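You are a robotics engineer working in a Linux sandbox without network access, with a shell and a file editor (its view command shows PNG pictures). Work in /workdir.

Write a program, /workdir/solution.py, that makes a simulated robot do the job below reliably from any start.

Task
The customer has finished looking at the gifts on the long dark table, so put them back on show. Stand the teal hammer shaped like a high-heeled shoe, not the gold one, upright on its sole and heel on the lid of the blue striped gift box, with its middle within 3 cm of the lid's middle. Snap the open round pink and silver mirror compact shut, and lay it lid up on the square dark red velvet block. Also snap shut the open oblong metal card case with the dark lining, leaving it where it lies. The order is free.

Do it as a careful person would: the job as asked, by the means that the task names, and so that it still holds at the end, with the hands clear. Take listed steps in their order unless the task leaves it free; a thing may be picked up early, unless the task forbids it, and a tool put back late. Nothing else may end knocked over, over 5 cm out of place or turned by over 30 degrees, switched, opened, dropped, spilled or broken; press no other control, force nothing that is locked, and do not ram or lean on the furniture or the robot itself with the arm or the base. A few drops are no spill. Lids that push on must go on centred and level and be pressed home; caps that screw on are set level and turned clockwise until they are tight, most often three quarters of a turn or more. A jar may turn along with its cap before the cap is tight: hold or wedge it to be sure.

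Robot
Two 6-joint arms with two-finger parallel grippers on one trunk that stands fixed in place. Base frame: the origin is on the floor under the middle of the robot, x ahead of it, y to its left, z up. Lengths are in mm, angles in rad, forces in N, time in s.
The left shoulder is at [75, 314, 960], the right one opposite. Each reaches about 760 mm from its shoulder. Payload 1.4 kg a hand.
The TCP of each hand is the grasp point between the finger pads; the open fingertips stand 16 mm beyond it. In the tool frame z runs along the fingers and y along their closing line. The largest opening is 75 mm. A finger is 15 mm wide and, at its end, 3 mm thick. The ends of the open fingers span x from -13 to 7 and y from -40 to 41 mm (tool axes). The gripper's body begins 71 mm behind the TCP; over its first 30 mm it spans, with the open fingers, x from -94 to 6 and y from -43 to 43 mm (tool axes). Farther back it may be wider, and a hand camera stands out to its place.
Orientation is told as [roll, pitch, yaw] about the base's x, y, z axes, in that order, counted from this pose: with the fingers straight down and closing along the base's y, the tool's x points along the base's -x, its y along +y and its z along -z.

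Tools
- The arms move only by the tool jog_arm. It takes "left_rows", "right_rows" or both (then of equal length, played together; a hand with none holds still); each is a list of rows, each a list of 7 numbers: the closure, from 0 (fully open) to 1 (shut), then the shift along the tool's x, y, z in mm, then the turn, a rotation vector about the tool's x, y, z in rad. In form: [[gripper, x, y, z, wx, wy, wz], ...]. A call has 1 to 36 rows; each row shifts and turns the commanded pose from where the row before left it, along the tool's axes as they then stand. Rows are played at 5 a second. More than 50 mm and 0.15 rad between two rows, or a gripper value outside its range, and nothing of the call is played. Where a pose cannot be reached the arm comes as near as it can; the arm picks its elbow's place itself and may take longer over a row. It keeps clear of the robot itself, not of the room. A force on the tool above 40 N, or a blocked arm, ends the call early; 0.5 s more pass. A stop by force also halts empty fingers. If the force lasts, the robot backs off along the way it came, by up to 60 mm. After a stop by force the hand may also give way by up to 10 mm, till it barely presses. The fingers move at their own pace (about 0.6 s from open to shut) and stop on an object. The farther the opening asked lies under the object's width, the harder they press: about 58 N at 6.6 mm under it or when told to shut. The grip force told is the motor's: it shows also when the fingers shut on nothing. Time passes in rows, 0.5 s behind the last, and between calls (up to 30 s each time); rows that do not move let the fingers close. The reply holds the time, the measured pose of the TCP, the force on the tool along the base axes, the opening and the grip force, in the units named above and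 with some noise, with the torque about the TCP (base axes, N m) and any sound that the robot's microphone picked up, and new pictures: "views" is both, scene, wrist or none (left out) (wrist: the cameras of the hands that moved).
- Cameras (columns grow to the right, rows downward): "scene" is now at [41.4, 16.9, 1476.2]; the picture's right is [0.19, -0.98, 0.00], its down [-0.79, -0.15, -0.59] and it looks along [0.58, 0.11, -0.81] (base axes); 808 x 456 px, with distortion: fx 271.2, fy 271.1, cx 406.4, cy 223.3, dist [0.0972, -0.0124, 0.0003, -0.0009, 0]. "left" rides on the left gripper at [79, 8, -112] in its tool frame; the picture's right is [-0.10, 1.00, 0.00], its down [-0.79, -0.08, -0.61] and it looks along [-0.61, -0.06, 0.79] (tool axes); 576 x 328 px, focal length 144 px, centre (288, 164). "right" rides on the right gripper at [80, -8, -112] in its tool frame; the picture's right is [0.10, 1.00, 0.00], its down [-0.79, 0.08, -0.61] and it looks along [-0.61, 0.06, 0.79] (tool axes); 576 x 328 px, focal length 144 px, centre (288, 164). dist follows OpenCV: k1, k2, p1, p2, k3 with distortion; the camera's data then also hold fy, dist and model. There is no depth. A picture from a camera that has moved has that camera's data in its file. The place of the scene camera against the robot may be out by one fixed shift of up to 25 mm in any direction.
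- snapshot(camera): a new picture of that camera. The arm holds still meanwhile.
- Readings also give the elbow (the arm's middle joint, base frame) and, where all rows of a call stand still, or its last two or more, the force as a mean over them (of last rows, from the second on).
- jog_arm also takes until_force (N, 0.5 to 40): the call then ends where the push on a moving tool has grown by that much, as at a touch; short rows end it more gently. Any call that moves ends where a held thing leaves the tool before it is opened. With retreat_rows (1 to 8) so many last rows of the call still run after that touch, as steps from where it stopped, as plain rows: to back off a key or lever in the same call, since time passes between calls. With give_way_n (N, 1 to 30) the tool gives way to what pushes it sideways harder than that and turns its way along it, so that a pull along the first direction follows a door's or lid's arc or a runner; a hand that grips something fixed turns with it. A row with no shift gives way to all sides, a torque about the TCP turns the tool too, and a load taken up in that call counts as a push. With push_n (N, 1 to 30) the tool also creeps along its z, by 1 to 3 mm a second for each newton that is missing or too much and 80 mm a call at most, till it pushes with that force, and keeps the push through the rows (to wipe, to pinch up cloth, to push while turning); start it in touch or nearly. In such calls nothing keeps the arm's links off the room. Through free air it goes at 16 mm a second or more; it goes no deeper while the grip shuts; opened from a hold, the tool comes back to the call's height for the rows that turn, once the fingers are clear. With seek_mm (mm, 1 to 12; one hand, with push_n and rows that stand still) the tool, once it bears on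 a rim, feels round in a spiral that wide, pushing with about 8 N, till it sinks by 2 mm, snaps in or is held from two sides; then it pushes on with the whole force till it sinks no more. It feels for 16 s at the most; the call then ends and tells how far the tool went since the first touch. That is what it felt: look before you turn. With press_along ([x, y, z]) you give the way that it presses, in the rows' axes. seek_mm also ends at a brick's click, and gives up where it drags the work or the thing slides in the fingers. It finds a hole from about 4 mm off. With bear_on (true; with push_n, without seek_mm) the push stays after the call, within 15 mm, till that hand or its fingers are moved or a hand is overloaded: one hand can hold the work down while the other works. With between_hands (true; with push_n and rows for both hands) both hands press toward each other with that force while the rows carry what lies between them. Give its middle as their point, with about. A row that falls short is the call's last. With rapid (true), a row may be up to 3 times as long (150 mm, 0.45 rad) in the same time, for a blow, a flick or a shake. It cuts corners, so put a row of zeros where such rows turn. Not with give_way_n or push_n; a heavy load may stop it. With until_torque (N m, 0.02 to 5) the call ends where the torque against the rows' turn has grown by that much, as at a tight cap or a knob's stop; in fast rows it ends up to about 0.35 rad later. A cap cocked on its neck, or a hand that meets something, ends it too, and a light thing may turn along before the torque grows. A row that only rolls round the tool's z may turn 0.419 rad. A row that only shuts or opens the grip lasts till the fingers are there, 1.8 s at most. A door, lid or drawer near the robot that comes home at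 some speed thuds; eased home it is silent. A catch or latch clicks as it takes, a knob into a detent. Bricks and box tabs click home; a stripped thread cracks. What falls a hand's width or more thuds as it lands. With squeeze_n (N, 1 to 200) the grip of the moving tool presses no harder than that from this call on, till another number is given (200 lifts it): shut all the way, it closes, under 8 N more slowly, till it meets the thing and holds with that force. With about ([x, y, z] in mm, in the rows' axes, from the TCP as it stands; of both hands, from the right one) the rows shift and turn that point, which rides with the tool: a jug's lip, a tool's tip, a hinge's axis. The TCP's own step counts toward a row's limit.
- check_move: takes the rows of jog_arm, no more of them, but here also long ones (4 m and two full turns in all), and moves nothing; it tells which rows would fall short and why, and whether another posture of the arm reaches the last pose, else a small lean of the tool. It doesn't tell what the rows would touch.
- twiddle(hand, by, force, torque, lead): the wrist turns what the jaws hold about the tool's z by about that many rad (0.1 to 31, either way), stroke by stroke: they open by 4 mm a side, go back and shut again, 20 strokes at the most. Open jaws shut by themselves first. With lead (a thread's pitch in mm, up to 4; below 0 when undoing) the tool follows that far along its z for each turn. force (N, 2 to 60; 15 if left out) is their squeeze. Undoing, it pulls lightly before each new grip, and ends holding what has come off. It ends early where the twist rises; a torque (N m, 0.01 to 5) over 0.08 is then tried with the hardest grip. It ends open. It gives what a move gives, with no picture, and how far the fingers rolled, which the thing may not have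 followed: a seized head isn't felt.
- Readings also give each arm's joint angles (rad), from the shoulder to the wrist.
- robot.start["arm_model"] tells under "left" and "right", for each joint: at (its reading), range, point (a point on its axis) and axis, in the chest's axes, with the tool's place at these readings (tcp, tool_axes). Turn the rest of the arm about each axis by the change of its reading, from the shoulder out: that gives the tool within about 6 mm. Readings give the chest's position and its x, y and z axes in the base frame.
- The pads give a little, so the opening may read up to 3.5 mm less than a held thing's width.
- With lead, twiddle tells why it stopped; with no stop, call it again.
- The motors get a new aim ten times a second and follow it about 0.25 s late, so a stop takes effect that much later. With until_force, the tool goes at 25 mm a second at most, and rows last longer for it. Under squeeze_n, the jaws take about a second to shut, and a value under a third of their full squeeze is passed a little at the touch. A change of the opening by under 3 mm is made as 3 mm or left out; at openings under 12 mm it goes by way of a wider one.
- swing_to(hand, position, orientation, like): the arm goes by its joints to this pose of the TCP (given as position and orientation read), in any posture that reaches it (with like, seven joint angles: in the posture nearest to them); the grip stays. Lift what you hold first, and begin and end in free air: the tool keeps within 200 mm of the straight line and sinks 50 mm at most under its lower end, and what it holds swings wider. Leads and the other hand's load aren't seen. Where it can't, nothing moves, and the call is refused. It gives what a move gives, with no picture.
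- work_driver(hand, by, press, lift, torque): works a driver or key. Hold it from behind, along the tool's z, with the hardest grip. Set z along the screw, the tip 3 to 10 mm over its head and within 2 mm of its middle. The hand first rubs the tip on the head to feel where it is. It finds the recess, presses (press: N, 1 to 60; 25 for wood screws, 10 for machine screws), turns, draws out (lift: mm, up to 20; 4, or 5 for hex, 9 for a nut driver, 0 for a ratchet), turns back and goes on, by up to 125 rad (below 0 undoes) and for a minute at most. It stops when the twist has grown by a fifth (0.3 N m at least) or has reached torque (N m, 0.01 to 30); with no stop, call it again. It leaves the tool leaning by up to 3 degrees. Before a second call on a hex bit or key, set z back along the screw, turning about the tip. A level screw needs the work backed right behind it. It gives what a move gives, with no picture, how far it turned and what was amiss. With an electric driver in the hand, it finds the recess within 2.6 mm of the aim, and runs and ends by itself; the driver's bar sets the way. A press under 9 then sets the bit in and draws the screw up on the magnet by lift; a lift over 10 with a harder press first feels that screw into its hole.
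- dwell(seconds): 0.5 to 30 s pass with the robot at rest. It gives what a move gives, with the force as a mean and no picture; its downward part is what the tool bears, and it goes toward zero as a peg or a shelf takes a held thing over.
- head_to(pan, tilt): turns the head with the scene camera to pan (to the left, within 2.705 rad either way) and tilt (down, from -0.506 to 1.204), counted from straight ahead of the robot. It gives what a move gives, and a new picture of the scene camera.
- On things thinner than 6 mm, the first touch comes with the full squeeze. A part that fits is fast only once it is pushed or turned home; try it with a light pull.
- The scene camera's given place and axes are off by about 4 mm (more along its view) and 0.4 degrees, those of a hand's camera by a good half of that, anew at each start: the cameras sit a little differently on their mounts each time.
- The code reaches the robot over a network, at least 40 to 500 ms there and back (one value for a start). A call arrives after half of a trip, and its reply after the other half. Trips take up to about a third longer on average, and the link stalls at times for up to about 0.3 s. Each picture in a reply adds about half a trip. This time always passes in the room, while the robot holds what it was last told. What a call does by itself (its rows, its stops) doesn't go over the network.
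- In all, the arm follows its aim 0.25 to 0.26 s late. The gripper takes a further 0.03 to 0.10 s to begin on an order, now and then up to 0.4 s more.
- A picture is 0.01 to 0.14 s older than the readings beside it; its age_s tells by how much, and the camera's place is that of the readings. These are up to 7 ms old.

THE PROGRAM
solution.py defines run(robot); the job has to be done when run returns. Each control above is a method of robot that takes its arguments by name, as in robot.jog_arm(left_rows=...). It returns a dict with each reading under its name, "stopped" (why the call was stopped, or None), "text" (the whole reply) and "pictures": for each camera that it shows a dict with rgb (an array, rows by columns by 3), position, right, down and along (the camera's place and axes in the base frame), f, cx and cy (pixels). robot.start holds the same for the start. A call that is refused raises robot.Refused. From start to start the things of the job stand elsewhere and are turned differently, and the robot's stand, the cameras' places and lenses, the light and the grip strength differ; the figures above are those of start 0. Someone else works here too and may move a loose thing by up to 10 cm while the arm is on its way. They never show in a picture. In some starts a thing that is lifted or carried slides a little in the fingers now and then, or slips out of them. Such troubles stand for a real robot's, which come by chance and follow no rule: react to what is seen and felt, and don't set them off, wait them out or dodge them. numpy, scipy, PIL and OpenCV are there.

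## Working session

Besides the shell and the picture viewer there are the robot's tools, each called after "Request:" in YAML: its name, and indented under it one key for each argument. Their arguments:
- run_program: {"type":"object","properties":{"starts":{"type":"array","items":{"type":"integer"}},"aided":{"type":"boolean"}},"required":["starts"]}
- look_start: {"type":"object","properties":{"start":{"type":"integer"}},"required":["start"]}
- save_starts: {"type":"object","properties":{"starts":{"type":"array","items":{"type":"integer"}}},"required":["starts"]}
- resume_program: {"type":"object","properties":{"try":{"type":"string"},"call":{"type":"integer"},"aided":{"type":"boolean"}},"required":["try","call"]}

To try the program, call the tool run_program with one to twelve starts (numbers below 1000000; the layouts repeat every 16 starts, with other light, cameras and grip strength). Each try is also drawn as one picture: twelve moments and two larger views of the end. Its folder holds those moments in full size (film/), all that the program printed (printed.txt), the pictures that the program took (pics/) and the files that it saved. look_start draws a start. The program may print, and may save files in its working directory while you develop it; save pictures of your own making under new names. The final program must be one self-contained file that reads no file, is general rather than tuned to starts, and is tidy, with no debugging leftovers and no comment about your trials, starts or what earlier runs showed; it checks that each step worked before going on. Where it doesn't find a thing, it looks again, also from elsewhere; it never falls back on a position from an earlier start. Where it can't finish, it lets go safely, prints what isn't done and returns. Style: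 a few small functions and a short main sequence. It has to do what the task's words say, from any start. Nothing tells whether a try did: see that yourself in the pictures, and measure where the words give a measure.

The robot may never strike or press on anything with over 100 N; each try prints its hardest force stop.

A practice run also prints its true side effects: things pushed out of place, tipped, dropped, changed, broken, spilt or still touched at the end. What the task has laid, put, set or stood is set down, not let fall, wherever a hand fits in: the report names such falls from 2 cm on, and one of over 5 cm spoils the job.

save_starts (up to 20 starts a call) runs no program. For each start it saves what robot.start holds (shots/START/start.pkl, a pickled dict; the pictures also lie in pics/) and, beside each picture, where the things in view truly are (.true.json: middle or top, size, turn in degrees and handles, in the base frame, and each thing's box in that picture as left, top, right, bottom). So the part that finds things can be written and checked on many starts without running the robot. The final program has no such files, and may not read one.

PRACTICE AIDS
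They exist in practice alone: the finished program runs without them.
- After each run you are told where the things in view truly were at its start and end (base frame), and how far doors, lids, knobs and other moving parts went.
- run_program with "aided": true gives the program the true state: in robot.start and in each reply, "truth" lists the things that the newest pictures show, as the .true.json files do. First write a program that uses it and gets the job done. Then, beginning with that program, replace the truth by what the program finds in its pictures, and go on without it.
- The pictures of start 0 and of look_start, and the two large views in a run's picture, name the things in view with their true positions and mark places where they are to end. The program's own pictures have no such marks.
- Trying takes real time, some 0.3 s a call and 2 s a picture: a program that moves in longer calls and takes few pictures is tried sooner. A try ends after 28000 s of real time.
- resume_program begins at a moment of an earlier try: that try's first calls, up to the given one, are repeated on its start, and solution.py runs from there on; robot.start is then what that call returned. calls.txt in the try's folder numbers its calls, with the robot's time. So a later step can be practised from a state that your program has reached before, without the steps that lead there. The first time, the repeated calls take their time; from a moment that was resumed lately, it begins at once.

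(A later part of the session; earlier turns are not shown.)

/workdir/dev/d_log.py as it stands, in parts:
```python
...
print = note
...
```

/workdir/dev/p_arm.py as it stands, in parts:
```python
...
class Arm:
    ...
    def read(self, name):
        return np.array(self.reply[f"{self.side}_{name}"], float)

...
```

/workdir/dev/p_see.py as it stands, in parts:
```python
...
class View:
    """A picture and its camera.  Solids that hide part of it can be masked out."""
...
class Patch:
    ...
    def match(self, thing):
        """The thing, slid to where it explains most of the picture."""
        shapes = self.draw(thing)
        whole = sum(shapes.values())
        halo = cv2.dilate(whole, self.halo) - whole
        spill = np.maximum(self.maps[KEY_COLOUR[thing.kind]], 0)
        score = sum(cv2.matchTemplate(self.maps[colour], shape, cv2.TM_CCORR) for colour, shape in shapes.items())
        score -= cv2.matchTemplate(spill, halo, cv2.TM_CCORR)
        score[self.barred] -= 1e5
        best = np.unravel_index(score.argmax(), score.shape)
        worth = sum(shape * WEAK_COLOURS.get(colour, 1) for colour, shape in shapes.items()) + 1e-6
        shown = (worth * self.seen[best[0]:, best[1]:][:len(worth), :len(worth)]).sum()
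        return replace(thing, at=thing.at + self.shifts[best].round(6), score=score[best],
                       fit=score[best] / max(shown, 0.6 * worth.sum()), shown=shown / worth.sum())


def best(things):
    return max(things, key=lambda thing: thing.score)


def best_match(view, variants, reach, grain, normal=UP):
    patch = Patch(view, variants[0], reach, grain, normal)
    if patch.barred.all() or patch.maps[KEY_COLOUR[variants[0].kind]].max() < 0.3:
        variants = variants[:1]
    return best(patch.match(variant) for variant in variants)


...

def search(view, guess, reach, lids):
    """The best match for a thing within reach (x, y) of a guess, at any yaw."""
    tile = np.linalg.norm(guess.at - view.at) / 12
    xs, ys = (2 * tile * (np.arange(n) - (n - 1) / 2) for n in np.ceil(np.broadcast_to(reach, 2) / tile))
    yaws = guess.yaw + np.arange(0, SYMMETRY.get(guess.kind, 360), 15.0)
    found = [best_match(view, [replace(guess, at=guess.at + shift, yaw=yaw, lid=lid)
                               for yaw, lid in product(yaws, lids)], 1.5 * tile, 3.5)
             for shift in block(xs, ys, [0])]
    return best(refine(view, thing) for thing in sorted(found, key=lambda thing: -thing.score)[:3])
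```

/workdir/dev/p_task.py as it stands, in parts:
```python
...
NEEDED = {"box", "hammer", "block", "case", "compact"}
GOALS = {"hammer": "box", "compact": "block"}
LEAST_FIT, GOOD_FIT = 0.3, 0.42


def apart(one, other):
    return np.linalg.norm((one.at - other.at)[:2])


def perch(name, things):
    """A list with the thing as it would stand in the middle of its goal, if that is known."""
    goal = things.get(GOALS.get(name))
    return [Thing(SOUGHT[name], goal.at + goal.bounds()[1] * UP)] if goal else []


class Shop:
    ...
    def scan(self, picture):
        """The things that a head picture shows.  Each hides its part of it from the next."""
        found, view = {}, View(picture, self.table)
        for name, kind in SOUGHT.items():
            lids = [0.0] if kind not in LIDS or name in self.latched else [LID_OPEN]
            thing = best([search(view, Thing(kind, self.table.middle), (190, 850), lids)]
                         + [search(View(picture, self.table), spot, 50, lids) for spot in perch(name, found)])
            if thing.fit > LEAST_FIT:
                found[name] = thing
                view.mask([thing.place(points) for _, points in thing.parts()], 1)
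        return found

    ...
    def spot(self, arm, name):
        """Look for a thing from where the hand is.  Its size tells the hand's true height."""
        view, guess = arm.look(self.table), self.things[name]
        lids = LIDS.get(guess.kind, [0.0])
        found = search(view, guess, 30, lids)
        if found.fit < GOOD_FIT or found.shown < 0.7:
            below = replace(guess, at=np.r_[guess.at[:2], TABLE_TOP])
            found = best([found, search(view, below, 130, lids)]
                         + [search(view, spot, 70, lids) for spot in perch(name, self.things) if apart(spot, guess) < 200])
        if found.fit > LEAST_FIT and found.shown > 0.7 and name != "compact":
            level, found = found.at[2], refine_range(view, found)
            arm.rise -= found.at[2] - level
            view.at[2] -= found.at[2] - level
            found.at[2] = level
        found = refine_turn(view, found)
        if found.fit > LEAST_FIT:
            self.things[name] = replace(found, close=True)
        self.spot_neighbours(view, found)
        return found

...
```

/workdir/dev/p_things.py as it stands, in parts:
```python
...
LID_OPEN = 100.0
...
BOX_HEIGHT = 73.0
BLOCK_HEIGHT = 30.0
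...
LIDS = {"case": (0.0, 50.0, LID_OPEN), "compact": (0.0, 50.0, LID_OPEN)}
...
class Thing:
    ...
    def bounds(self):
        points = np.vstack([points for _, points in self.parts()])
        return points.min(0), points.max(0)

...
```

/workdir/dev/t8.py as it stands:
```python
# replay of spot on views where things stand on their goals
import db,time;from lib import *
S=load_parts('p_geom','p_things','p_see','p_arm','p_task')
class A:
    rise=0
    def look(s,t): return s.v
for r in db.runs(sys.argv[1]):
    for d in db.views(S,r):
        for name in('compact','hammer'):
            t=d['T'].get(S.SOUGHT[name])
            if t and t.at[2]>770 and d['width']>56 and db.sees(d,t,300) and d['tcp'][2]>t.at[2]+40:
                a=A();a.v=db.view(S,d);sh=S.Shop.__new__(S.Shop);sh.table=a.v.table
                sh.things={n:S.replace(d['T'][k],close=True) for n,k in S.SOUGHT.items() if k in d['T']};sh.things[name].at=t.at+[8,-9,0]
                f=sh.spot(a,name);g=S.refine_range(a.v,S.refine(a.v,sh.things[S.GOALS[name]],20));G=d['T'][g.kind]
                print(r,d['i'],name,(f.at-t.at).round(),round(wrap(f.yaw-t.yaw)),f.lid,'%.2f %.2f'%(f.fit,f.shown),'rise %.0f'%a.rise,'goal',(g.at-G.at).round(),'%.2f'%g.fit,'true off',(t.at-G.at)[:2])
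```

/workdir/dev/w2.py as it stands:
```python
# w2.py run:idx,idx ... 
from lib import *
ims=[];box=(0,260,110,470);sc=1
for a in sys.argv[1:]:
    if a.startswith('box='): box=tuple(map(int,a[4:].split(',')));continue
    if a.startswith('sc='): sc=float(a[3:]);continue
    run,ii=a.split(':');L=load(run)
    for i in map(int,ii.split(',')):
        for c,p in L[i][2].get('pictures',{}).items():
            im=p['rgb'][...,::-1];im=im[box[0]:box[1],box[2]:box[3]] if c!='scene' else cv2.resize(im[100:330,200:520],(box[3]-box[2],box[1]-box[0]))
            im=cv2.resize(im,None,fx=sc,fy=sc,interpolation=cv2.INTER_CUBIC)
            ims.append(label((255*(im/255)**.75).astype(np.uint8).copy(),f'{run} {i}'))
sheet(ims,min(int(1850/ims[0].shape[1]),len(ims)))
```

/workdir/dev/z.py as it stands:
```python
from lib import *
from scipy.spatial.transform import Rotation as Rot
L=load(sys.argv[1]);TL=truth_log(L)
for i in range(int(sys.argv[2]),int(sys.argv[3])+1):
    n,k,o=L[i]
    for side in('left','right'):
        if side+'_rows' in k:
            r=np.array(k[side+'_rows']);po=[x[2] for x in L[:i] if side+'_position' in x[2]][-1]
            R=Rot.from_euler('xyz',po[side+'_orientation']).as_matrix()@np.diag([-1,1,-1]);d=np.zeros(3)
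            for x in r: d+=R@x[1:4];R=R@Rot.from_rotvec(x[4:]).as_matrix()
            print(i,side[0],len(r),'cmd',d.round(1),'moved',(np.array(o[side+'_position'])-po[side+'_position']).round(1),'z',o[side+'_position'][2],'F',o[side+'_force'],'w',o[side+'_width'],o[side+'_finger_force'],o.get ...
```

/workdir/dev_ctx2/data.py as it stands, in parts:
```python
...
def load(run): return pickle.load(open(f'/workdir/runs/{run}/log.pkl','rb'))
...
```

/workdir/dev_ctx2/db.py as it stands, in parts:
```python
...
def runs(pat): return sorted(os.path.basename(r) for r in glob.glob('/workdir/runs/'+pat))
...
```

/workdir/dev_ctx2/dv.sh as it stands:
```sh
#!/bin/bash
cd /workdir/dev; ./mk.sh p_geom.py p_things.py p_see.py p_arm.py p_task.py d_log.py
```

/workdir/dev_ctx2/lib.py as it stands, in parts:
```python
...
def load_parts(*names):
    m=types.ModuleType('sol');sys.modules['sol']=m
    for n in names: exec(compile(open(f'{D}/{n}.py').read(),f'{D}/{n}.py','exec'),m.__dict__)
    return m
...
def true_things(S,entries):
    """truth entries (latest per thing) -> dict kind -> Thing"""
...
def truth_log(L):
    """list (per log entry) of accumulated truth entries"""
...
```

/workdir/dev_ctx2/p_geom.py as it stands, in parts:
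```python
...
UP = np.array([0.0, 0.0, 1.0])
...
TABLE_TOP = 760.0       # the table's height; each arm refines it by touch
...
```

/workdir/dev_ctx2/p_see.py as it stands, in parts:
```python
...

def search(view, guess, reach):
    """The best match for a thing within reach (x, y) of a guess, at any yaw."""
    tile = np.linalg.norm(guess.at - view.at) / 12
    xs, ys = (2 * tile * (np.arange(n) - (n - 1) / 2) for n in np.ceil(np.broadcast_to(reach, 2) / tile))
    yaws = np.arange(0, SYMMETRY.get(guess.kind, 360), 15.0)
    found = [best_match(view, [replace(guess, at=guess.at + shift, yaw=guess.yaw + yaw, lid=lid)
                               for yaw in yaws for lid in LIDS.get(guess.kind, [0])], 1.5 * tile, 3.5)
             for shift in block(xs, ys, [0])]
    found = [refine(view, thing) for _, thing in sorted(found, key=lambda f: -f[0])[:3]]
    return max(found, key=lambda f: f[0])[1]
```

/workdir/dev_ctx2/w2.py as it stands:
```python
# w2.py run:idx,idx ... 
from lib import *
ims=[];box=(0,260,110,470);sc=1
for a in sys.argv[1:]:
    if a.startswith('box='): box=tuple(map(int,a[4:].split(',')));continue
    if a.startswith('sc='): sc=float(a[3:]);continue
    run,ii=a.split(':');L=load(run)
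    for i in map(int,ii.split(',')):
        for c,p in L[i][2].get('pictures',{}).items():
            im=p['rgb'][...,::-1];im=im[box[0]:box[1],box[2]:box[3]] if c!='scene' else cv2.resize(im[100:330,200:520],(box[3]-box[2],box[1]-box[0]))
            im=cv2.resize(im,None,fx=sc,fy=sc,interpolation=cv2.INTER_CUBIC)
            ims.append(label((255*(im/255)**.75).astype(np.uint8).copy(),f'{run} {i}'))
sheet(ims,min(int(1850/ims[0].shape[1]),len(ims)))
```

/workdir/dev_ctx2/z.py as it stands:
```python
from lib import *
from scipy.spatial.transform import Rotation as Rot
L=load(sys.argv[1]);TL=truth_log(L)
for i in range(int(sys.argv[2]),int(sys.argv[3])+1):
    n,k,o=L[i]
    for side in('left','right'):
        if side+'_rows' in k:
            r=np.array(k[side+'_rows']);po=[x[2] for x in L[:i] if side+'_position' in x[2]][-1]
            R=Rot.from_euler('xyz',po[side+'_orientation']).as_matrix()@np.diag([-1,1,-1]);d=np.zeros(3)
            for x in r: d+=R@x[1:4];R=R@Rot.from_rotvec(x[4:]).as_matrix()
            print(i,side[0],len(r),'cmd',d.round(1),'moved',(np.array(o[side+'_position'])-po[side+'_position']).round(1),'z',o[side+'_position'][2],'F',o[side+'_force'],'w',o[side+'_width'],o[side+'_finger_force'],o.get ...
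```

```bash
cd /workdir/dev && python3 - <<'E'
s=open('p_task.py').read()
s=s.replace('''GOALS = {"hammer": "box", "compact": "block"}
''','''GOALS = {"hammer": "box", "compact": "block"}
HEIGHTS = {"box": BOX_HEIGHT, "block": BLOCK_HEIGHT}
''')
s=s.replace("goal.at + goal.bounds()[1] * UP)]","goal.at + HEIGHTS[GOALS[name]] * UP)]")
s=s.replace('''            lids = [0.0] if kind not in LIDS or name in self.latched else [LID_OPEN]
            thing = best([search(view, Thing(kind, self.table.middle), (190, 850), lids)]
                         + [search(View(picture, self.table), spot, 50, lids) for spot in perch(name, found)])
''','''            lid = LID_OPEN if kind in LIDS and name not in self.latched else 0.0
            thing = fittest([search(view, Thing(kind, self.table.middle, lid=lid), (190, 850))]
                            + [search(View(picture, self.table), spot, 50) for spot in perch(name, self.things | found)])
''')
s=s.replace('''        lids = LIDS.get(guess.kind, [0.0])
        found = search(view, guess, 30, lids)
        if found.fit < GOOD_FIT or found.shown < 0.7:
            below = replace(guess, at=np.r_[guess.at[:2], TABLE_TOP])
            found = best([found, search(view, below, 130, lids)]
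                         + [search(view, spot, 70, lids) for spot in perch(name, self.things) if apart(spot, guess) < 200])
        if found.fit > LEAST_FIT and found.shown > 0.7 and name != "compact":
''','''        below = replace(guess, at=np.r_[guess.at[:2], TABLE_TOP])
        wider = [(below, 130)] + [(spot, 70) for spot in perch(name, self.things) if apart(spot, guess) < 200]
        found = replace(guess, fit=0.0)
        for places in ([(guess, 30)], wider):
            if found.fit < SURE_FIT:
                found = fittest([found] + [search(view, replace(place, lid=lid), reach)
                                           for (place, reach), lid in product(places, LIDS.get(guess.kind, [0.0]))])
        if found.fit > LEAST_FIT and found.shown > 0.7 and name != "compact":
''')
s=s.replace("LEAST_FIT, GOOD_FIT = 0.3, 0.42","LEAST_FIT, GOOD_FIT, SURE_FIT = 0.3, 0.42, 0.55")
open('p_task.py','w').write(s)
s=open('p_see.py').read()
s=s.replace("0.6 * worth.sum()","0.8 * worth.sum()")
s=s.replace('''def best_match(''','''def fittest(things):
    return max(things, key=lambda thing: thing.fit)


def best_match(''')
s=s.replace("def search(view, guess, reach, lids):","def search(view, guess, reach):")
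s=s.replace('''[replace(guess, at=guess.at + shift, yaw=yaw, lid=lid)
                               for yaw, lid in product(yaws, lids)], 1.5 * tile, 3.5)''','''[replace(guess, at=guess.at + shift, yaw=yaw) for yaw in yaws], 1.5 * tile, 3.5)''')
open('p_see.py','w').write(s)
E
python3 t8.py '00[78]*'; cat > ev.py <<'E'
# ev.py pattern : summary of aided runs
import db;from lib import *
S=load_parts('p_geom','p_things')
for r in sorted(db.runs(sys.argv[1]),key=lambda r:int(r.split('start')[1].split('_')[0])):
    L=load(r);TL=truth_log(L);tr=open(f'/workdir/runs/{r}/trace.txt').read().split('\n')
    T=[true_things(S,t) for t in TL];s=''
    if 'compact' in T[-1]:
        c0=T[0]['compact'];prev=c0
        for t in T:
            c=t['compact']
            if c.lid!=prev.lid: s+=f" lid {prev.lid}>{c.lid} slid {np.linalg.norm(c.at-prev.at):.0f}"
            prev=c
        e=T[-1];f=[t['now'] for t in TL[-1] if t['name']=='velvet corner']
        s+=f" | case {np.linalg.norm(e['case'].at-T[0]['case'].at):.0f} lid {e['case'].lid} | comp {((e['compact'].at-e['velvet block'].at)@e['velvet block'].axes).round()} flap {f}"
        if 'teal hammer' in e: s+=f" | ham {((e['teal hammer'].at-e['blue box'].at)@e['teal hammer'].axes).round()}"
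    print(r,f"{len(L)} calls {L[-1][2].get('time',0):.0f}s",s)
    for l in tr:
        if any(k in l for k in('TROUBLE','MISS','Not done','Error','stopped')): print('     ',l[:150])
E
./dv.sh
```

```text
007_start1 92 compact [6. 2. 0.] 2 0.0 0.90 1.00 rise 0 goal [4. 0. 1.] 0.41 true off [ 2. -6.]
007_start1 128 hammer [ 3. -2.  0.] 0 0.0 0.54 0.92 rise 9 goal [ 3. -2.  2.] 0.39 true off [  7. -11.]
008_start0 112 compact [4. 4. 0.] 8 0.0 0.69 1.00 rise 0 goal [ 5.  3. -5.] 0.43 true off [9. 1.]
008_start0 115 compact [8. 3. 0.] -111 0.0 0.57 1.00 rise 0 goal [ 6.  3. -3.] 0.47 true off [9. 1.]
008_start0 118 compact [5. 3. 0.] -174 0.0 0.78 1.00 rise 0 goal [ 5.  4. -3.] 0.43 true off [9. 1.]
008_start0 159 hammer [ 1. -5.  0.] -1 0.0 0.51 1.00 rise -2 goal [-0. -6.  4.] 0.51 true off [ 16. -21.]
008_start2 173 compact [-1.  1.  0.] 0 0.0 0.86 1.00 rise 0 goal [-1.  0. -1.] 0.41 true off [-2. -2.]
008_start4 173 compact [18.  9.  0.] 74 0.0 0.78 1.00 rise 0 goal [-0.  4.  9.] 0.43 true off [ 5. -1.]
008_start4 218 hammer [ 1. -4.  0.] 0 0.0 0.59 1.00 rise -8 goal [ 1. -7.  0.] 0.62 true off [ 17. -13.]
008_start6 92 compact [12.  0.  0.] 4 0.0 0.68 1.00 rise 0 goal [3. 1. 2.] 0.40 true off [-1. -3.]
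008_start6 95 compact [10. -3.  0.] 0 0.0 0.90 1.00 rise 0 goal [ 4. -2.  2.] 0.44 true off [-1. -3.]
008_start6 135 hammer [ 6. -3.  0.] 0 0.0 0.58 1.00 rise -4 goal [ 4. -3.  2.] 0.59 true off [ 13. -11.]
1010 ../solution.py
```

Request:
run_program:
  starts: [3,7,4,2]
  aided: true

```text
start 3: the program ran to its end; ended at 816 s after 382 calls; force stops 0; side effects: none; picture: runs/009_start3/film.png
truly, at the start (base frame, mm): shoe hammer middle [686.0, 121.0, 798.0], turned 0.0 degrees; stock box lid middle [640.0, -66.0, 823.0], turned -90.0 degrees; pink mirror compact lid middle [546.0, -388.0, 793.0], turned to 100.1 degrees (shut 0.0, open 115.0); mirror compact middle [513.0, -378.0, 763.0], turned -107.0 degrees; velvet plinth middle [714.0, -361.0, 775.0], turned 146.0 degrees; teal card case lid middle [480.0, -23.0, 803.0], turned to 100.0 degrees (shut 0.0, open 115.0); shoe hammer middle [605.0, 304.0, 798.0], turned 0.0 degrees; card case middle [480.0, -66.0, 765.0], turned -90.0 degrees; stock box lid middle [600.0, -526.0, 815.0], turned -89.0 degrees
truly, at the end (base frame, mm): shoe hammer middle [663.0, -81.0, 871.0], turned -58.0 degrees; stock box lid middle [640.0, -66.0, 823.0], turned -90.0 degrees; pink mirror compact lid middle [719.0, -359.0, 800.0], turned to -0.0 degrees (shut 0.0, open 115.0); velvet plinth middle [714.0, -361.0, 775.0], turned 146.0 degrees; teal card case lid middle [481.0, -67.0, 773.0], turned to -0.0 degrees (shut 0.0, open 115.0)
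truly, parts that move: pink mirror compact lid turns from 0 (shut) to 115 (open) degrees: 100.1 at the start, -0 to 100.1 on the way, -0 at the end; teal card case lid turns from 0 (shut) to 115 (open) degrees: 100 at the start, -0 to 100 on the way, -0 at the end; velvet corner turns from 0 (shut) to 26 (open) degrees: 14 at the start, 14 to 14 on the way, 14 at the end; brass tack slides from 0 (shut) to 9 (open) mm: 0 at the start, 0 to 0 on the way, 0 at the end

start 7: the program ran to its end; ended at 450 s after 214 calls; force stops 0; side effects: none; picture: runs/009_start7/film.png
truly, at the start (base frame, mm): shoe hammer middle [594.0, 478.0, 798.0], turned 0.0 degrees; stock box lid middle [590.0, 202.0, 823.0], turned -90.0 degrees; pink mirror compact lid middle [465.0, -21.0, 793.0], turned to 100.1 degrees (shut 0.0, open 115.0); mirror compact middle [434.0, -4.0, 763.0], turned -119.0 degrees; velvet plinth middle [684.0, -126.0, 775.0], turned -169.0 degrees; teal card case lid middle [430.0, 245.0, 803.0], turned to 100.0 degrees (shut 0.0, open 115.0); shoe hammer middle [555.0, 572.0, 798.0], turned 0.0 degrees; card case middle [430.0, 202.0, 765.0], turned -90.0 degrees; order pad middle [470.0, 776.0, 766.0], turned -86.0 degrees
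truly, at the end (base frame, mm): shoe hammer middle [590.0, 194.0, 871.0], turned -60.0 degrees; stock box lid middle [591.0, 202.0, 823.0], turned -90.0 degrees; pink mirror compact lid middle [669.0, -209.0, 800.0], turned to -0.0 degrees (shut 0.0, open 115.0); velvet plinth middle [661.0, -216.0, 775.0], turned -172.0 degrees; teal card case lid middle [430.0, 202.0, 773.0], turned to -0.0 degrees (shut 0.0, open 115.0); shoe hammer middle [555.0, 572.0, 798.0], turned 0.0 degrees; order pad middle [470.0, 776.0, 766.0], turned -86.0 degrees
truly, parts that move: pink mirror compact lid turns from 0 (shut) to 115 (open) degrees: 100.1 at the start, -0 to 100.1 on the way, -0 at the end; teal card case lid turns from 0 (shut) to 115 (open) degrees: 100 at the start, -0 to 100 on the way, -0 at the end; velvet corner turns from 0 (shut) to 26 (open) degrees: 14 at the start, 13.9 to 14 on the way, 13.9 at the end; brass tack slides from 0 (shut) to 9 (open) mm: 0 at the start, 0 to 0 on the way, 0 at the end

start 4: the program ran to its end; ended at 579 s after 165 calls; force stops 0; side effects: hammer shelf tipped; hammer shelf on the floor; hammer shelf was dropped, not set down; picture: runs/009_start4/film.png
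truly, at the start (base frame, mm): shoe hammer middle [688.0, 261.0, 798.0], turned 0.0 degrees; stock box lid middle [660.0, 80.0, 823.0], turned -90.0 degrees; pink mirror compact lid middle [431.0, -142.0, 793.0], turned to 100.1 degrees (shut 0.0, open 115.0); mirror compact middle [421.0, -109.0, 763.0], turned -163.0 degrees; velvet plinth middle [639.0, -123.0, 775.0], turned 58.0 degrees; teal card case lid middle [500.0, 123.0, 803.0], turned to 100.0 degrees (shut 0.0, open 115.0); card case middle [500.0, 80.0, 765.0], turned -90.0 degrees; velvet corner middle [629.0, -81.0, 791.0], turned to 14.0 degrees (shut 0.0, open 26.0); shoe hammer middle [625.0, 450.0, 798.0], turned 0.0 degrees; order pad middle [470.0, 726.0, 766.0], turned -86.0 degrees
truly, at the end (base frame, mm): stock box lid middle [660.0, 80.0, 823.0], turned -90.0 degrees; pink mirror compact lid middle [645.0, -131.0, 800.0], turned to -0.0 degrees (shut 0.0, open 115.0); velvet plinth middle [639.0, -123.0, 775.0], turned 58.0 degrees; teal card case lid middle [500.0, 79.0, 773.0], turned to -0.0 degrees (shut 0.0, open 115.0); order pad middle [470.0, 726.0, 766.0], turned -86.0 degrees; stock box lid middle [550.0, -526.0, 815.0], turned -89.0 degrees
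truly, parts that move: pink mirror compact lid turns from 0 (shut) to 115 (open) degrees: 100.1 at the start, -0 to 100.1 on the way, -0 at the end; teal card case lid turns from 0 (shut) to 115 (open) degrees: 100 at the start, -0 to 100 on the way, -0 at the end; velvet corner turns from 0 (shut) to 26 (open) degrees: 14 at the start, 13.9 to 14 on the way, 13.9 at the end

start 2: the program ran to its end; ended at 287 s after 142 calls; force stops 0; side effects: none; picture: runs/009_start2/film.png
truly, at the start (base frame, mm): shoe hammer middle [572.0, 263.0, 798.0], turned 0.0 degrees; stock box lid middle [612.0, 80.0, 823.0], turned -90.0 degrees; pink mirror compact lid middle [396.0, -294.0, 793.0], turned to 100.1 degrees (shut 0.0, open 115.0); mirror compact middle [426.0, -276.0, 763.0], turned 120.0 degrees; velvet plinth middle [593.0, -186.0, 775.0], turned 154.0 degrees; teal card case lid middle [452.0, 123.0, 803.0], turned to 100.0 degrees (shut 0.0, open 115.0); shoe hammer middle [577.0, 450.0, 798.0], turned 0.0 degrees; velvet corner middle [552.0, -200.0, 791.0], turned to 14.0 degrees (shut 0.0, open 26.0); card case middle [452.0, 80.0, 765.0], turned -90.0 degrees; order pad middle [420.0, 726.0, 766.0], turned -86.0 degrees
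truly, at the end (base frame, mm): shoe hammer middle [619.0, 75.0, 871.0], turned -59.0 degrees; stock box lid middle [612.0, 80.0, 823.0], turned -90.0 degrees; pink mirror compact lid middle [603.0, -182.0, 800.0], turned to -0.0 degrees (shut 0.0, open 115.0); mirror compact middle [603.0, -182.0, 793.0], turned 129.0 degrees; velvet plinth middle [593.0, -186.0, 775.0], turned 154.0 degrees; teal card case lid middle [452.0, 79.0, 773.0], turned to -0.0 degrees (shut 0.0, open 115.0); order pad middle [420.0, 726.0, 766.0], turned -86.0 degrees; stock box lid middle [500.0, -526.0, 815.0], turned -89.0 degrees; stock box middle [500.0, -526.0, 790.0], turned -89.0 degrees
truly, parts that move: pink mirror compact lid turns from 0 (shut) to 115 (open) degrees: 100.1 at the start, -0 to 100.1 on the way, -0 at the end; teal card case lid turns from 0 (shut) to 115 (open) degrees: 100 at the start, -0 to 100 on the way, -0 at the end; velvet corner turns from 0 (shut) to 26 (open) degrees: 14 at the start, 14 to 14 on the way, 14 at the end; brass tack slides from 0 (shut) to 9 (open) mm: 0 at the start, 0 to 0 on the way, 0 at the end
```

```bash
cd /workdir/dev && python3 ev.py '009*'; for s in 3 4; do echo; grep -v "^[0-9]* survey" ../runs/009_start$s/trace.txt | sed -e 's/teal hammer\|velvet block\|blue box\|compact compact\|case case//; s/  */ /g' | cut -c1-130; done
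```

```text
009_start2 143 calls 287s  lid 100>14 slid 1 lid 14>5 slid 1 lid 5>0 slid 0 | case 1 lid 0 | comp [-7. -8. 30.] flap [14.0] | ham [ 8.  3. 73.]
009_start3 383 calls 816s  lid 100>0 slid 5 | case 1 lid 0 | comp [-3. -4. 30.] flap [14.0] | ham [25. 12. 73.]
      112 MISS right [-12.8   6.  -17.3]
      114   ! stopped in row 5 (right hand): the arm was blocked (hand on something outside); the commanded pose is now the measured one
      117   ! stopped in row 4 (right hand): the arm was blocked (hand on something outside); the commanded pose is now the measured one
      118 MISS right [-29.3  10.7 -46. ]
      120   ! stopped in row 11 (right hand): the arm was blocked (hand on something outside); the commanded pose is now the measured one
      132 TROUBLE the compact can't be gripped
      147 TROUBLE the compact can't be made out
      165 MISS right [-13.6   4.6 -17.6]
      167   ! stopped in row 5 (right hand): the arm was blocked (hand on something outside); the commanded pose is now the measured one
      170   ! stopped in row 4 (right hand): the arm was blocked (hand on something outside); the commanded pose is now the measured one
      171 MISS right [-28.9  10.8 -45.9]
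      173   ! stopped in row 12 (right hand): the arm was blocked (hand on something outside); the commanded pose is now the measured one
      187 TROUBLE the compact can't be gripped
      199 MISS right [-13.    5.3 -17.3]
      201   ! stopped in row 5 (right hand): the arm was blocked (hand on something outside); the commanded pose is now the measured one
      204   ! stopped in row 4 (right hand): the arm was blocked (hand on something outside); the commanded pose is now the measured one
      205 MISS right [-30.1  10.8 -45.3]
      207   ! stopped in row 11 (right hand): the arm was blocked (hand on something outside); the commanded pose is now the measured one
      219 TROUBLE the compact can't be gripped
      231 MISS right [-13.    4.6 -17.6]
      233   ! stopped in row 5 (right hand): the arm was blocked (hand on something outside); the commanded pose is now the measured one
      236   ! stopped in row 4 (right hand): the arm was blocked (hand on something outside); the commanded pose is now the measured one
      237 MISS right [-29.1   9.1 -46.1]
      239   ! stopped in row 12 (right hand): the arm was blocked (hand on something outside); the commanded pose is now the measured one
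      253 TROUBLE the compact can't be gripped
      265 MISS right [-12.4   6.  -17.6]
      267   ! stopped in row 5 (right hand): the arm was blocked (hand on something outside); the commanded pose is now the measured one
      270   ! stopped in row 4 (right hand): the arm was blocked (hand on something outside); the commanded pose is now the measured one
      271 MISS right [-28.8   6.6 -45.5]
      273   ! stopped in row 11 (right hand): the arm was blocked (hand on something outside); the commanded pose is now the measured one
      286 TROUBLE the compact can't be gripped
      298 MISS right [-13.5   5.5 -17.8]
      300   ! stopped in row 5 (right hand): the arm was blocked (hand on something outside); the commanded pose is now the measured one
      303   ! stopped in row 4 (right hand): the arm was blocked (hand on something outside); the commanded pose is now the measured one
      304 MISS right [-27.9   9.3 -45.3]
      306   ! stopped in row 11 (right hand): the arm was blocked (hand on something outside); the commanded pose is now the measured one
      319 TROUBLE the compact can't be gripped
      321 Not done: laying the compact on the velvet block: the compact can't be gripped.
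      356 MISS left [ 22.3 -13.2   1.3]
009_start4 166 calls 578s  lid 100>18 slid 1 lid 18>6 slid 0 lid 6>0 slid 1 | case 1 lid 0 | comp [-4. -9. 30.] flap [13.9] | ham [ 505. -113. -774.]
      124   ! stopped in row 5 (left hand): the held thing left the tool; the commanded pose is now the measured one thud
      126 TROUBLE it slipped out of the fingers
      142 TROUBLE the hammer can't be made out
      150 TROUBLE there is no sign of the hammer
      153 TROUBLE there is no sign of the hammer
      156 TROUBLE there is no sign of the hammer
      159 TROUBLE there is no sign of the hammer
      162 TROUBLE there is no sign of the hammer
      165 TROUBLE there is no sign of the hammer
      165 Not done: standing the hammer on the gift box: there is no sign of the hammer.
009_start7 215 calls 450s  lid 100>0 slid 16 | case 0 lid 0 | comp [-9. -5. 30.] flap [13.9] | ham [ 6. -5. 73.]
      88   ! stopped in row 2 (right hand): the held thing left the tool; the commanded pose is now the measured one
      90 TROUBLE it slipped out of the fingers
      164   ! stopped in row 6 (left hand): the held thing left the tool; the commanded pose is now the measured one
      166 TROUBLE it slipped out of the fingers

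10 spot (482 -67 760) yaw -90 lid 100 fit 0.81 shown 0.96 rise 0.8
10 plan [475. -1. 838.] h29 t24
14 check case [ 0.5 -1.9 0.4]
23 ! click
27 touch 2.2 [1.7 0.9 2.8] w 0.0
32 spot (484 -67 760) yaw 90 lid 0 fit 0.75 shown 1.00 rise 2.5
35 spot (517 -383 760) yaw 160 lid 100 fit 0.78 shown 1.00 rise 2.5
35 plan [ 566. -402. 823.] h-10 t24
39 check compact [-1. 3.2 -0.3]
43 ! click
48 touch 3.6 [ 3.3 -1.6 4.4] w 0.0
53 spot (516 -380 760) yaw 161 lid 0 fit 0.94 shown 1.00 rise 2.5
56 spot block (720 -363 760) yaw 150 lid 0 fit 0.56 shown 1.00 rise 5.9
59 spot (520 -381 760) yaw 161 lid 0 fit 0.94 shown 1.00 rise 5.9
59 plan [ 513. -380. 772.] h-10 t45 [ 720. -361. 802.] h-5 t45
63 check compact [1.4 1.7 2.4]
66 check compact [1.3 2.1 2.7]
74 touch 2.0 [-0.9 0.6 2.9] w 71.8
76 picked 52.4
81 spot block (716 -363 760) yaw 148 lid 0 fit 0.67 shown 0.99 rise 1.6
95 touch 7.6 [5.9 0.1 7.8] w 51.8
102 spot (589 -478 760) yaw 68 lid 0 fit 0.42 shown 0.97 rise 1.6
105 spot (569 -481 760) yaw 137 lid 0 fit 0.52 shown 1.00 rise 1.6
105 plan [ 562. -478. 772.] h-20 t45 [ 716. -360. 802.] h-5 t45
112 MISS right [-12.8 6. -17.3]
113 check compact [-2.4 0.5 -4.1]
114 ! stopped in row 5 (right hand): the arm was blocked (hand on something outside); the commanded pose is now the measured one
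117 ! stopped in row 4 (right hand): the arm was blocked (hand on something outside); the commanded pose is now the measured one
118 MISS right [-29.3 10.7 -46. ]
119 check compact [-1.5 0.3 -2.6]
120 ! stopped in row 11 (right hand): the arm was blocked (hand on something outside); the commanded pose is now the measured one
127 touch 67.9 [16.1 -6.1 69. ] w 71.8
132 TROUBLE the compact can't be gripped
137 spot (571 -590 760) yaw 117 lid 100 fit 0.53 shown 0.98 rise 1.6
140 spot (570 -475 760) yaw -134 lid 0 fit 0.45 shown 1.00 rise 1.6
143 spot (575 -585 760) yaw 141 lid 0 fit 0.46 shown 1.00 rise 1.6
147 spot (570 -479 760) yaw 135 lid 0 fit 0.52 shown 1.00 rise 1.6
147 TROUBLE the compact can't be made out
155 spot (583 -475 760) yaw 82 lid 0 fit 0.43 shown 0.98 rise 1.6
158 spot (572 -481 760) yaw 140 lid 0 fit 0.51 shown 1.00 rise 1.6
158 plan [ 565. -478. 772.] h-19 t45 [ 716. -360. 802.] h-5 t45
165 MISS right [-13.6 4.6 -17.6]
166 check compact [-2.5 -0.6 -3.9]
167 ! stopped in row 5 (right hand): the arm was blocked (hand on something outside); the commanded pose is now the measured one
170 ! stopped in row 4 (right hand): the arm was blocked (hand on something outside); the commanded pose is now the measured one
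171 MISS right [-28.9 10.8 -45.9]
172 check compact [-2.1 -0.9 -3.2]
173 ! stopped in row 12 (right hand): the arm was blocked (hand on something outside); the commanded pose is now the measured one
180 touch 68.6 [ 6. -1.5 69.7] w 72.0
187 TROUBLE the compact can't be gripped
192 spot (572 -481 760) yaw 142 lid 0 fit 0.51 shown 1.00 rise 1.6
192 plan [ 565. -478. 772.] h-19 t45 [ 716. -360. 802.] h-5 t45
199 MISS right [-13. 5.3 -17.3]
200 check compact [-2.3 -0.8 -3.3]
201 ! stopped in row 5 (right hand): the arm was blocked (hand on something outside); the commanded pose is now the measured one
204 ! stopped in row 4 (right hand): the arm was blocked (hand on something outside); the commanded pose is now the measured one
205 MISS right [-30.1 10.8 -45.3]
206 check compact [-2. -2.7 -2.2]
207 ! stopped in row 11 (right hand): the arm was blocked (hand on something outside); the commanded pose is now the measured one
214 touch 67.5 [15.8 -5.3 68.4] w 71.6
219 TROUBLE the compact can't be gripped
224 spot (575 -481 760) yaw 140 lid 0 fit 0.51 shown 1.00 rise 1.6
224 plan [ 568. -479. 772.] h-19 t45 [ 716. -360. 802.] h-5 t45
231 MISS right [-13. 4.6 -17.6]
232 check compact [-2.7 -0.8 -4. ]
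233 ! stopped in row 5 (right hand): the arm was blocked (hand on something outside); the commanded pose is now the measured one
236 ! stopped in row 4 (right hand): the arm was blocked (hand on something outside); the commanded pose is now the measured one
237 MISS right [-29.1 9.1 -46.1]
238 check compact [-2.6 -3.4 -3. ]
239 ! stopped in row 12 (right hand): the arm was blocked (hand on something outside); the commanded pose is now the measured one
246 touch 68.6 [ 5. -2.8 70. ] w 72.0
253 TROUBLE the compact can't be gripped
258 spot (574 -483 760) yaw 140 lid 0 fit 0.51 shown 1.00 rise 1.6
258 plan [ 567. -481. 772.] h-20 t45 [ 716. -360. 802.] h-5 t45
265 MISS right [-12.4 6. -17.6]
266 check compact [-3. -1.5 -4.1]
267 ! stopped in row 5 (right hand): the arm was blocked (hand on something outside); the commanded pose is now the measured one
270 ! stopped in row 4 (right hand): the arm was blocked (hand on something outside); the commanded pose is now the measured one
271 MISS right [-28.8 6.6 -45.5]
272 check compact [-2.2 -3.6 -2.3]
273 ! stopped in row 11 (right hand): the arm was blocked (hand on something outside); the commanded pose is now the measured one
280 touch 67.8 [ 4.8 -3.8 68.8] w 72.0
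286 TROUBLE the compact can't be gripped
291 spot (568 -493 760) yaw 140 lid 0 fit 0.50 shown 1.00 rise 1.6
291 plan [ 561. -491. 772.] h-21 t45 [ 716. -360. 802.] h-5 t45
298 MISS right [-13.5 5.5 -17.8]
299 check compact [-2.6 -1.7 -3.2]
300 ! stopped in row 5 (right hand): the arm was blocked (hand on something outside); the commanded pose is now the measured one
303 ! stopped in row 4 (right hand): the arm was blocked (hand on something outside); the commanded pose is now the measured one
304 MISS right [-27.9 9.3 -45.3]
305 check compact [-2.2 -4.5 -2. ]
306 ! stopped in row 11 (right hand): the arm was blocked (hand on something outside); the commanded pose is now the measured one
313 touch 67.5 [ 6.8 -3. 68.7] w 72.0
319 TROUBLE the compact can't be gripped
321 Not done: laying the compact on the : the compact can't be gripped.
327 spot box (644 -66 760) yaw 90 lid 0 fit 0.73 shown 1.00 rise 0.0
330 spot hammer (689 124 760) yaw 0 lid 0 fit 0.73 shown 1.00 rise 2.5
330 plan [659. 124. 810.] h-0 t60 [631. -44. 883.] h-61 t60
334 check hammer [-0. -4.5 0.4]
336 check hammer [ 0.3 -3.7 1.3]
339 check hammer [-0. -1.9 1.7]
345 picked 27.7
351 spot box (678 -86 760) yaw -125 lid 0 fit 0.46 shown 0.70 rise -1.3
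352 ! row 2 (row 2: the arm is stretched; short by 10.0 mm and 0.0 rad)
353 ! row 1 (row 1: the arm is stretched; short by 11.0 mm and 0.0 rad)
354 ! row 1 (row 1: the arm is stretched; short by 9.0 mm and 0.0 rad)
355 ! row 1 (row 1: the arm is stretched; short by 9.0 mm and 0.0 rad)
356 ! row 1 (row 1: the arm is stretched; short by 9.0 mm and 0.0 rad)
356 MISS left [ 22.3 -13.2 1.3]
357 ! row 3 (row 3: the arm is stretched; short by 8.0 mm and 0.0 rad)
358 ! row 1 (row 1: the arm is stretched; short by 9.0 mm and 0.0 rad)
360 ! row 1 (row 1: the arm is stretched; short by 8.0 mm and 0.0 rad)
368 touch 12.4 [-19.3 10.3 21. ] w 27.7
371 ! row 3 (row 3: the arm is stretched; short by 17.0 mm and 0.0 rad)
379 spot hammer (664 -79 833) yaw -61 lid 0 fit 0.52 shown 1.00 rise -0.2

10 spot (501 75 760) yaw -90 lid 100 fit 0.88 shown 1.00 rise -0.9
10 plan [497. 147. 840.] h-27 t8
13 check case [ 1.3 2.5 -1.1]
19 ! click
23 touch 1.4 [-0.1 0.7 2. ] w 0.0
28 spot (504 75 760) yaw 91 lid 0 fit 0.76 shown 1.00 rise -0.1
35 spot (418 -100 760) yaw 104 lid 100 fit 0.86 shown 1.00 rise 0.0
35 plan [ 431. -160. 825.] h29 t-0
38 check compact [ 3.4 -1. 0.3]
45 ! click
49 touch 1.4 [ 0.6 -0.4 2.3] w 0.0
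54 spot (423 -99 760) yaw 108 lid 0 fit 0.81 shown 1.00 rise 0.0
57 spot block (637 -120 760) yaw 58 lid 0 fit 0.75 shown 1.00 rise -10.9
60 spot (418 -100 760) yaw 107 lid 0 fit 0.68 shown 1.00 rise -10.9
60 plan [ 415. -106. 774.] h59 t35 [ 634. -132. 804.] h47 t35
64 check compact [ 3.6 -1.8 0. ]
67 check compact [ 2.1 -1.3 -0.6]
75 touch 1.5 [-0.4 0.3 2.9] w 71.8
77 picked 52.8
82 spot block (641 -122 760) yaw 58 lid 0 fit 0.76 shown 0.99 rise -10.3
91 touch 4.2 [2.4 0. 5.2] w 52.8
98 spot (647 -122 790) yaw -82 lid 0 fit 0.75 shown 1.00 rise -10.3
105 spot box (694 98 760) yaw 179 lid 0 fit 0.78 shown 0.98 rise 1.8
108 spot hammer (689 260 760) yaw -0 lid 0 fit 0.73 shown 1.00 rise -4.2
108 plan [659. 261. 810.] h-0 t48 [670. 107. 883.] h-21 t48
112 check hammer [ 1.5 -3.1 2.7]
115 check hammer [ 0.8 -3. 2.4]
117 check hammer [ 1. -3.9 3.8]
120 picked 27.7
124 ! stopped in row 5 (left hand): the held thing left the tool; the commanded pose is now the measured one thud
126 TROUBLE it slipped out of the fingers
130 spot hammer (529 132 760) yaw 90 lid 0 fit 0.04 shown 0.04 rise -4.2
133 spot hammer (700 257 760) yaw -0 lid 0 fit -0.77 shown 1.00 rise -4.2
136 spot hammer (721 13 833) yaw -162 lid 0 fit 0.14 shown 0.57 rise -4.2
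142 spot hammer (709 10 833) yaw 76 lid 0 fit 0.03 shown 0.05 rise -4.2
142 TROUBLE the hammer can't be made out
150 TROUBLE there is no sign of the hammer
153 TROUBLE there is no sign of the hammer
156 TROUBLE there is no sign of the hammer
159 TROUBLE there is no sign of the hammer
162 TROUBLE there is no sign of the hammer
165 TROUBLE there is no sign of the hammer
165 Not done: standing the hammer on the gift box: there is no sign of the hammer.
```

```bash
cd /workdir/dev && python3 w2.py box=0,328,60,516 sc=0.85 009_start3:102,81,351 009_start4:105,117,130,133 009_start7:169 && python3 z.py 009_start4 118 127 && python3 z.py 009_start7 160 166 && python3 z.py 009_start7 86 89
```

```text
118 l 2 cmd [ 0.8 -1.   2.3] moved [-0.1 -0.5  0. ] z 815.7 F [-1.7, 0.2, 1.8] w 57.4 0.1 
119 l 2 cmd [ 0.7 -0.4  1.9] moved [ 1.1 -0.1  1.1] z 816.8 F [1.0, 0.7, 1.2] w 57.4 0.0 
120 l 2 cmd [0. 0. 0.] moved [0. 0. 0.] z 816.8 F [-1.0, 0.6, 0.9] w 27.7 55.8 
121 l 5 cmd [-1.2  3.5 47.4] moved [-20.7   3.5   5.1] z 821.9 F [-1.1, 0.2, -4.7] w 27.7 56.1 
122 l 4 cmd [15.6  0.  33.9] moved [14.3 -0.4 34.1] z 856.0 F [-0.5, 0.4, -4.3] w 27.7 55.8 
123 l 2 cmd [3.6 0.3 5.8] moved [ 4.2 -0.7  7.1] z 863.1 F [1.2, 0.8, -5.1] w 27.7 56.2 
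124 l 15 cmd [  12.2 -152.4   74.1] moved [ 8.7 -2.  85.9] z 949.0 F [-0.5, -0.5, -0.2] w 0.0 41.6 thud
125 l 7 cmd [-0.  0. 65.] moved [-0.3  0.3 61.8] z 1010.8 F [-3.3, 0.0, -2.6] w 0.0 41.0 
126 l 2 cmd [0. 0. 0.] moved [ 0.1 -0.5  0. ] z 1010.8 F [1.9, -1.0, 0.8] w 74.9 0.1 
127 l 11 cmd [ -25.5    3.7 -119.6] moved [ -24.5    3.1 -110.1] z 900.7 F [-9.7, 0.4, -2.5] w 74.9 0.1 
160 l 1 cmd [0. 0. 0.] moved [-0.2  0.  -0.3] z 806.2 F [0.0, 0.8, 2.1] w 57.7 0.1 
161 l 2 cmd [ 0.2 -2.1  0.9] moved [-0.7 -0.8 -1. ] z 805.2 F [-0.5, 0.0, 1.1] w 57.7 0.1 
162 l 2 cmd [ 0.8 -1.   1.5] moved [ 0.  -0.7  0.2] z 805.4 F [-1.1, -1.5, 0.9] w 57.7 0.0 
163 l 2 cmd [0. 0. 0.] moved [ 0.1  0.4 -0.1] z 805.3 F [-1.4, 0.3, 1.8] w 27.7 53.9 
164 l 6 cmd [ 0.7  1.9 51.4] moved [-1.   0.5 38.4] z 843.7 F [-0.2, -0.5, -0.2] w 0.0 39.6 
165 l 7 cmd [-0.  0. 65.] moved [-2.3 -0.9 54. ] z 897.7 F [1.1, -0.9, -1.9] w 0.0 39.8 
166 l 2 cmd [0. 0. 0.] moved [1.  0.5 2.4] z 900.1 F [0.1, 1.1, -1.1] w 75.0 0.0 
86 r 2 cmd [0. 0. 0.] moved [1.1 0.5 0.1] z 782.6 F [0.9, 1.0, 1.6] w 52.4 53.0 
87 r 4 cmd [-12.8  -5.1  33.8] moved [-12.5  -7.2  24.5] z 807.1 F [2.7, 1.1, -2.3] w 52.4 53.1 
88 r 2 cmd [-0.2  1.7  7.4] moved [-0.2  0.3  7.5] z 814.6 F [-0.9, -0.2, 0.1] w 0.0 36.8 
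89 r 7 cmd [-0.  0. 65.] moved [-1.7 -1.5 56.5] z 871.1 F [-0.5, -0.1, -2.3] w 0.0 36.2 
```

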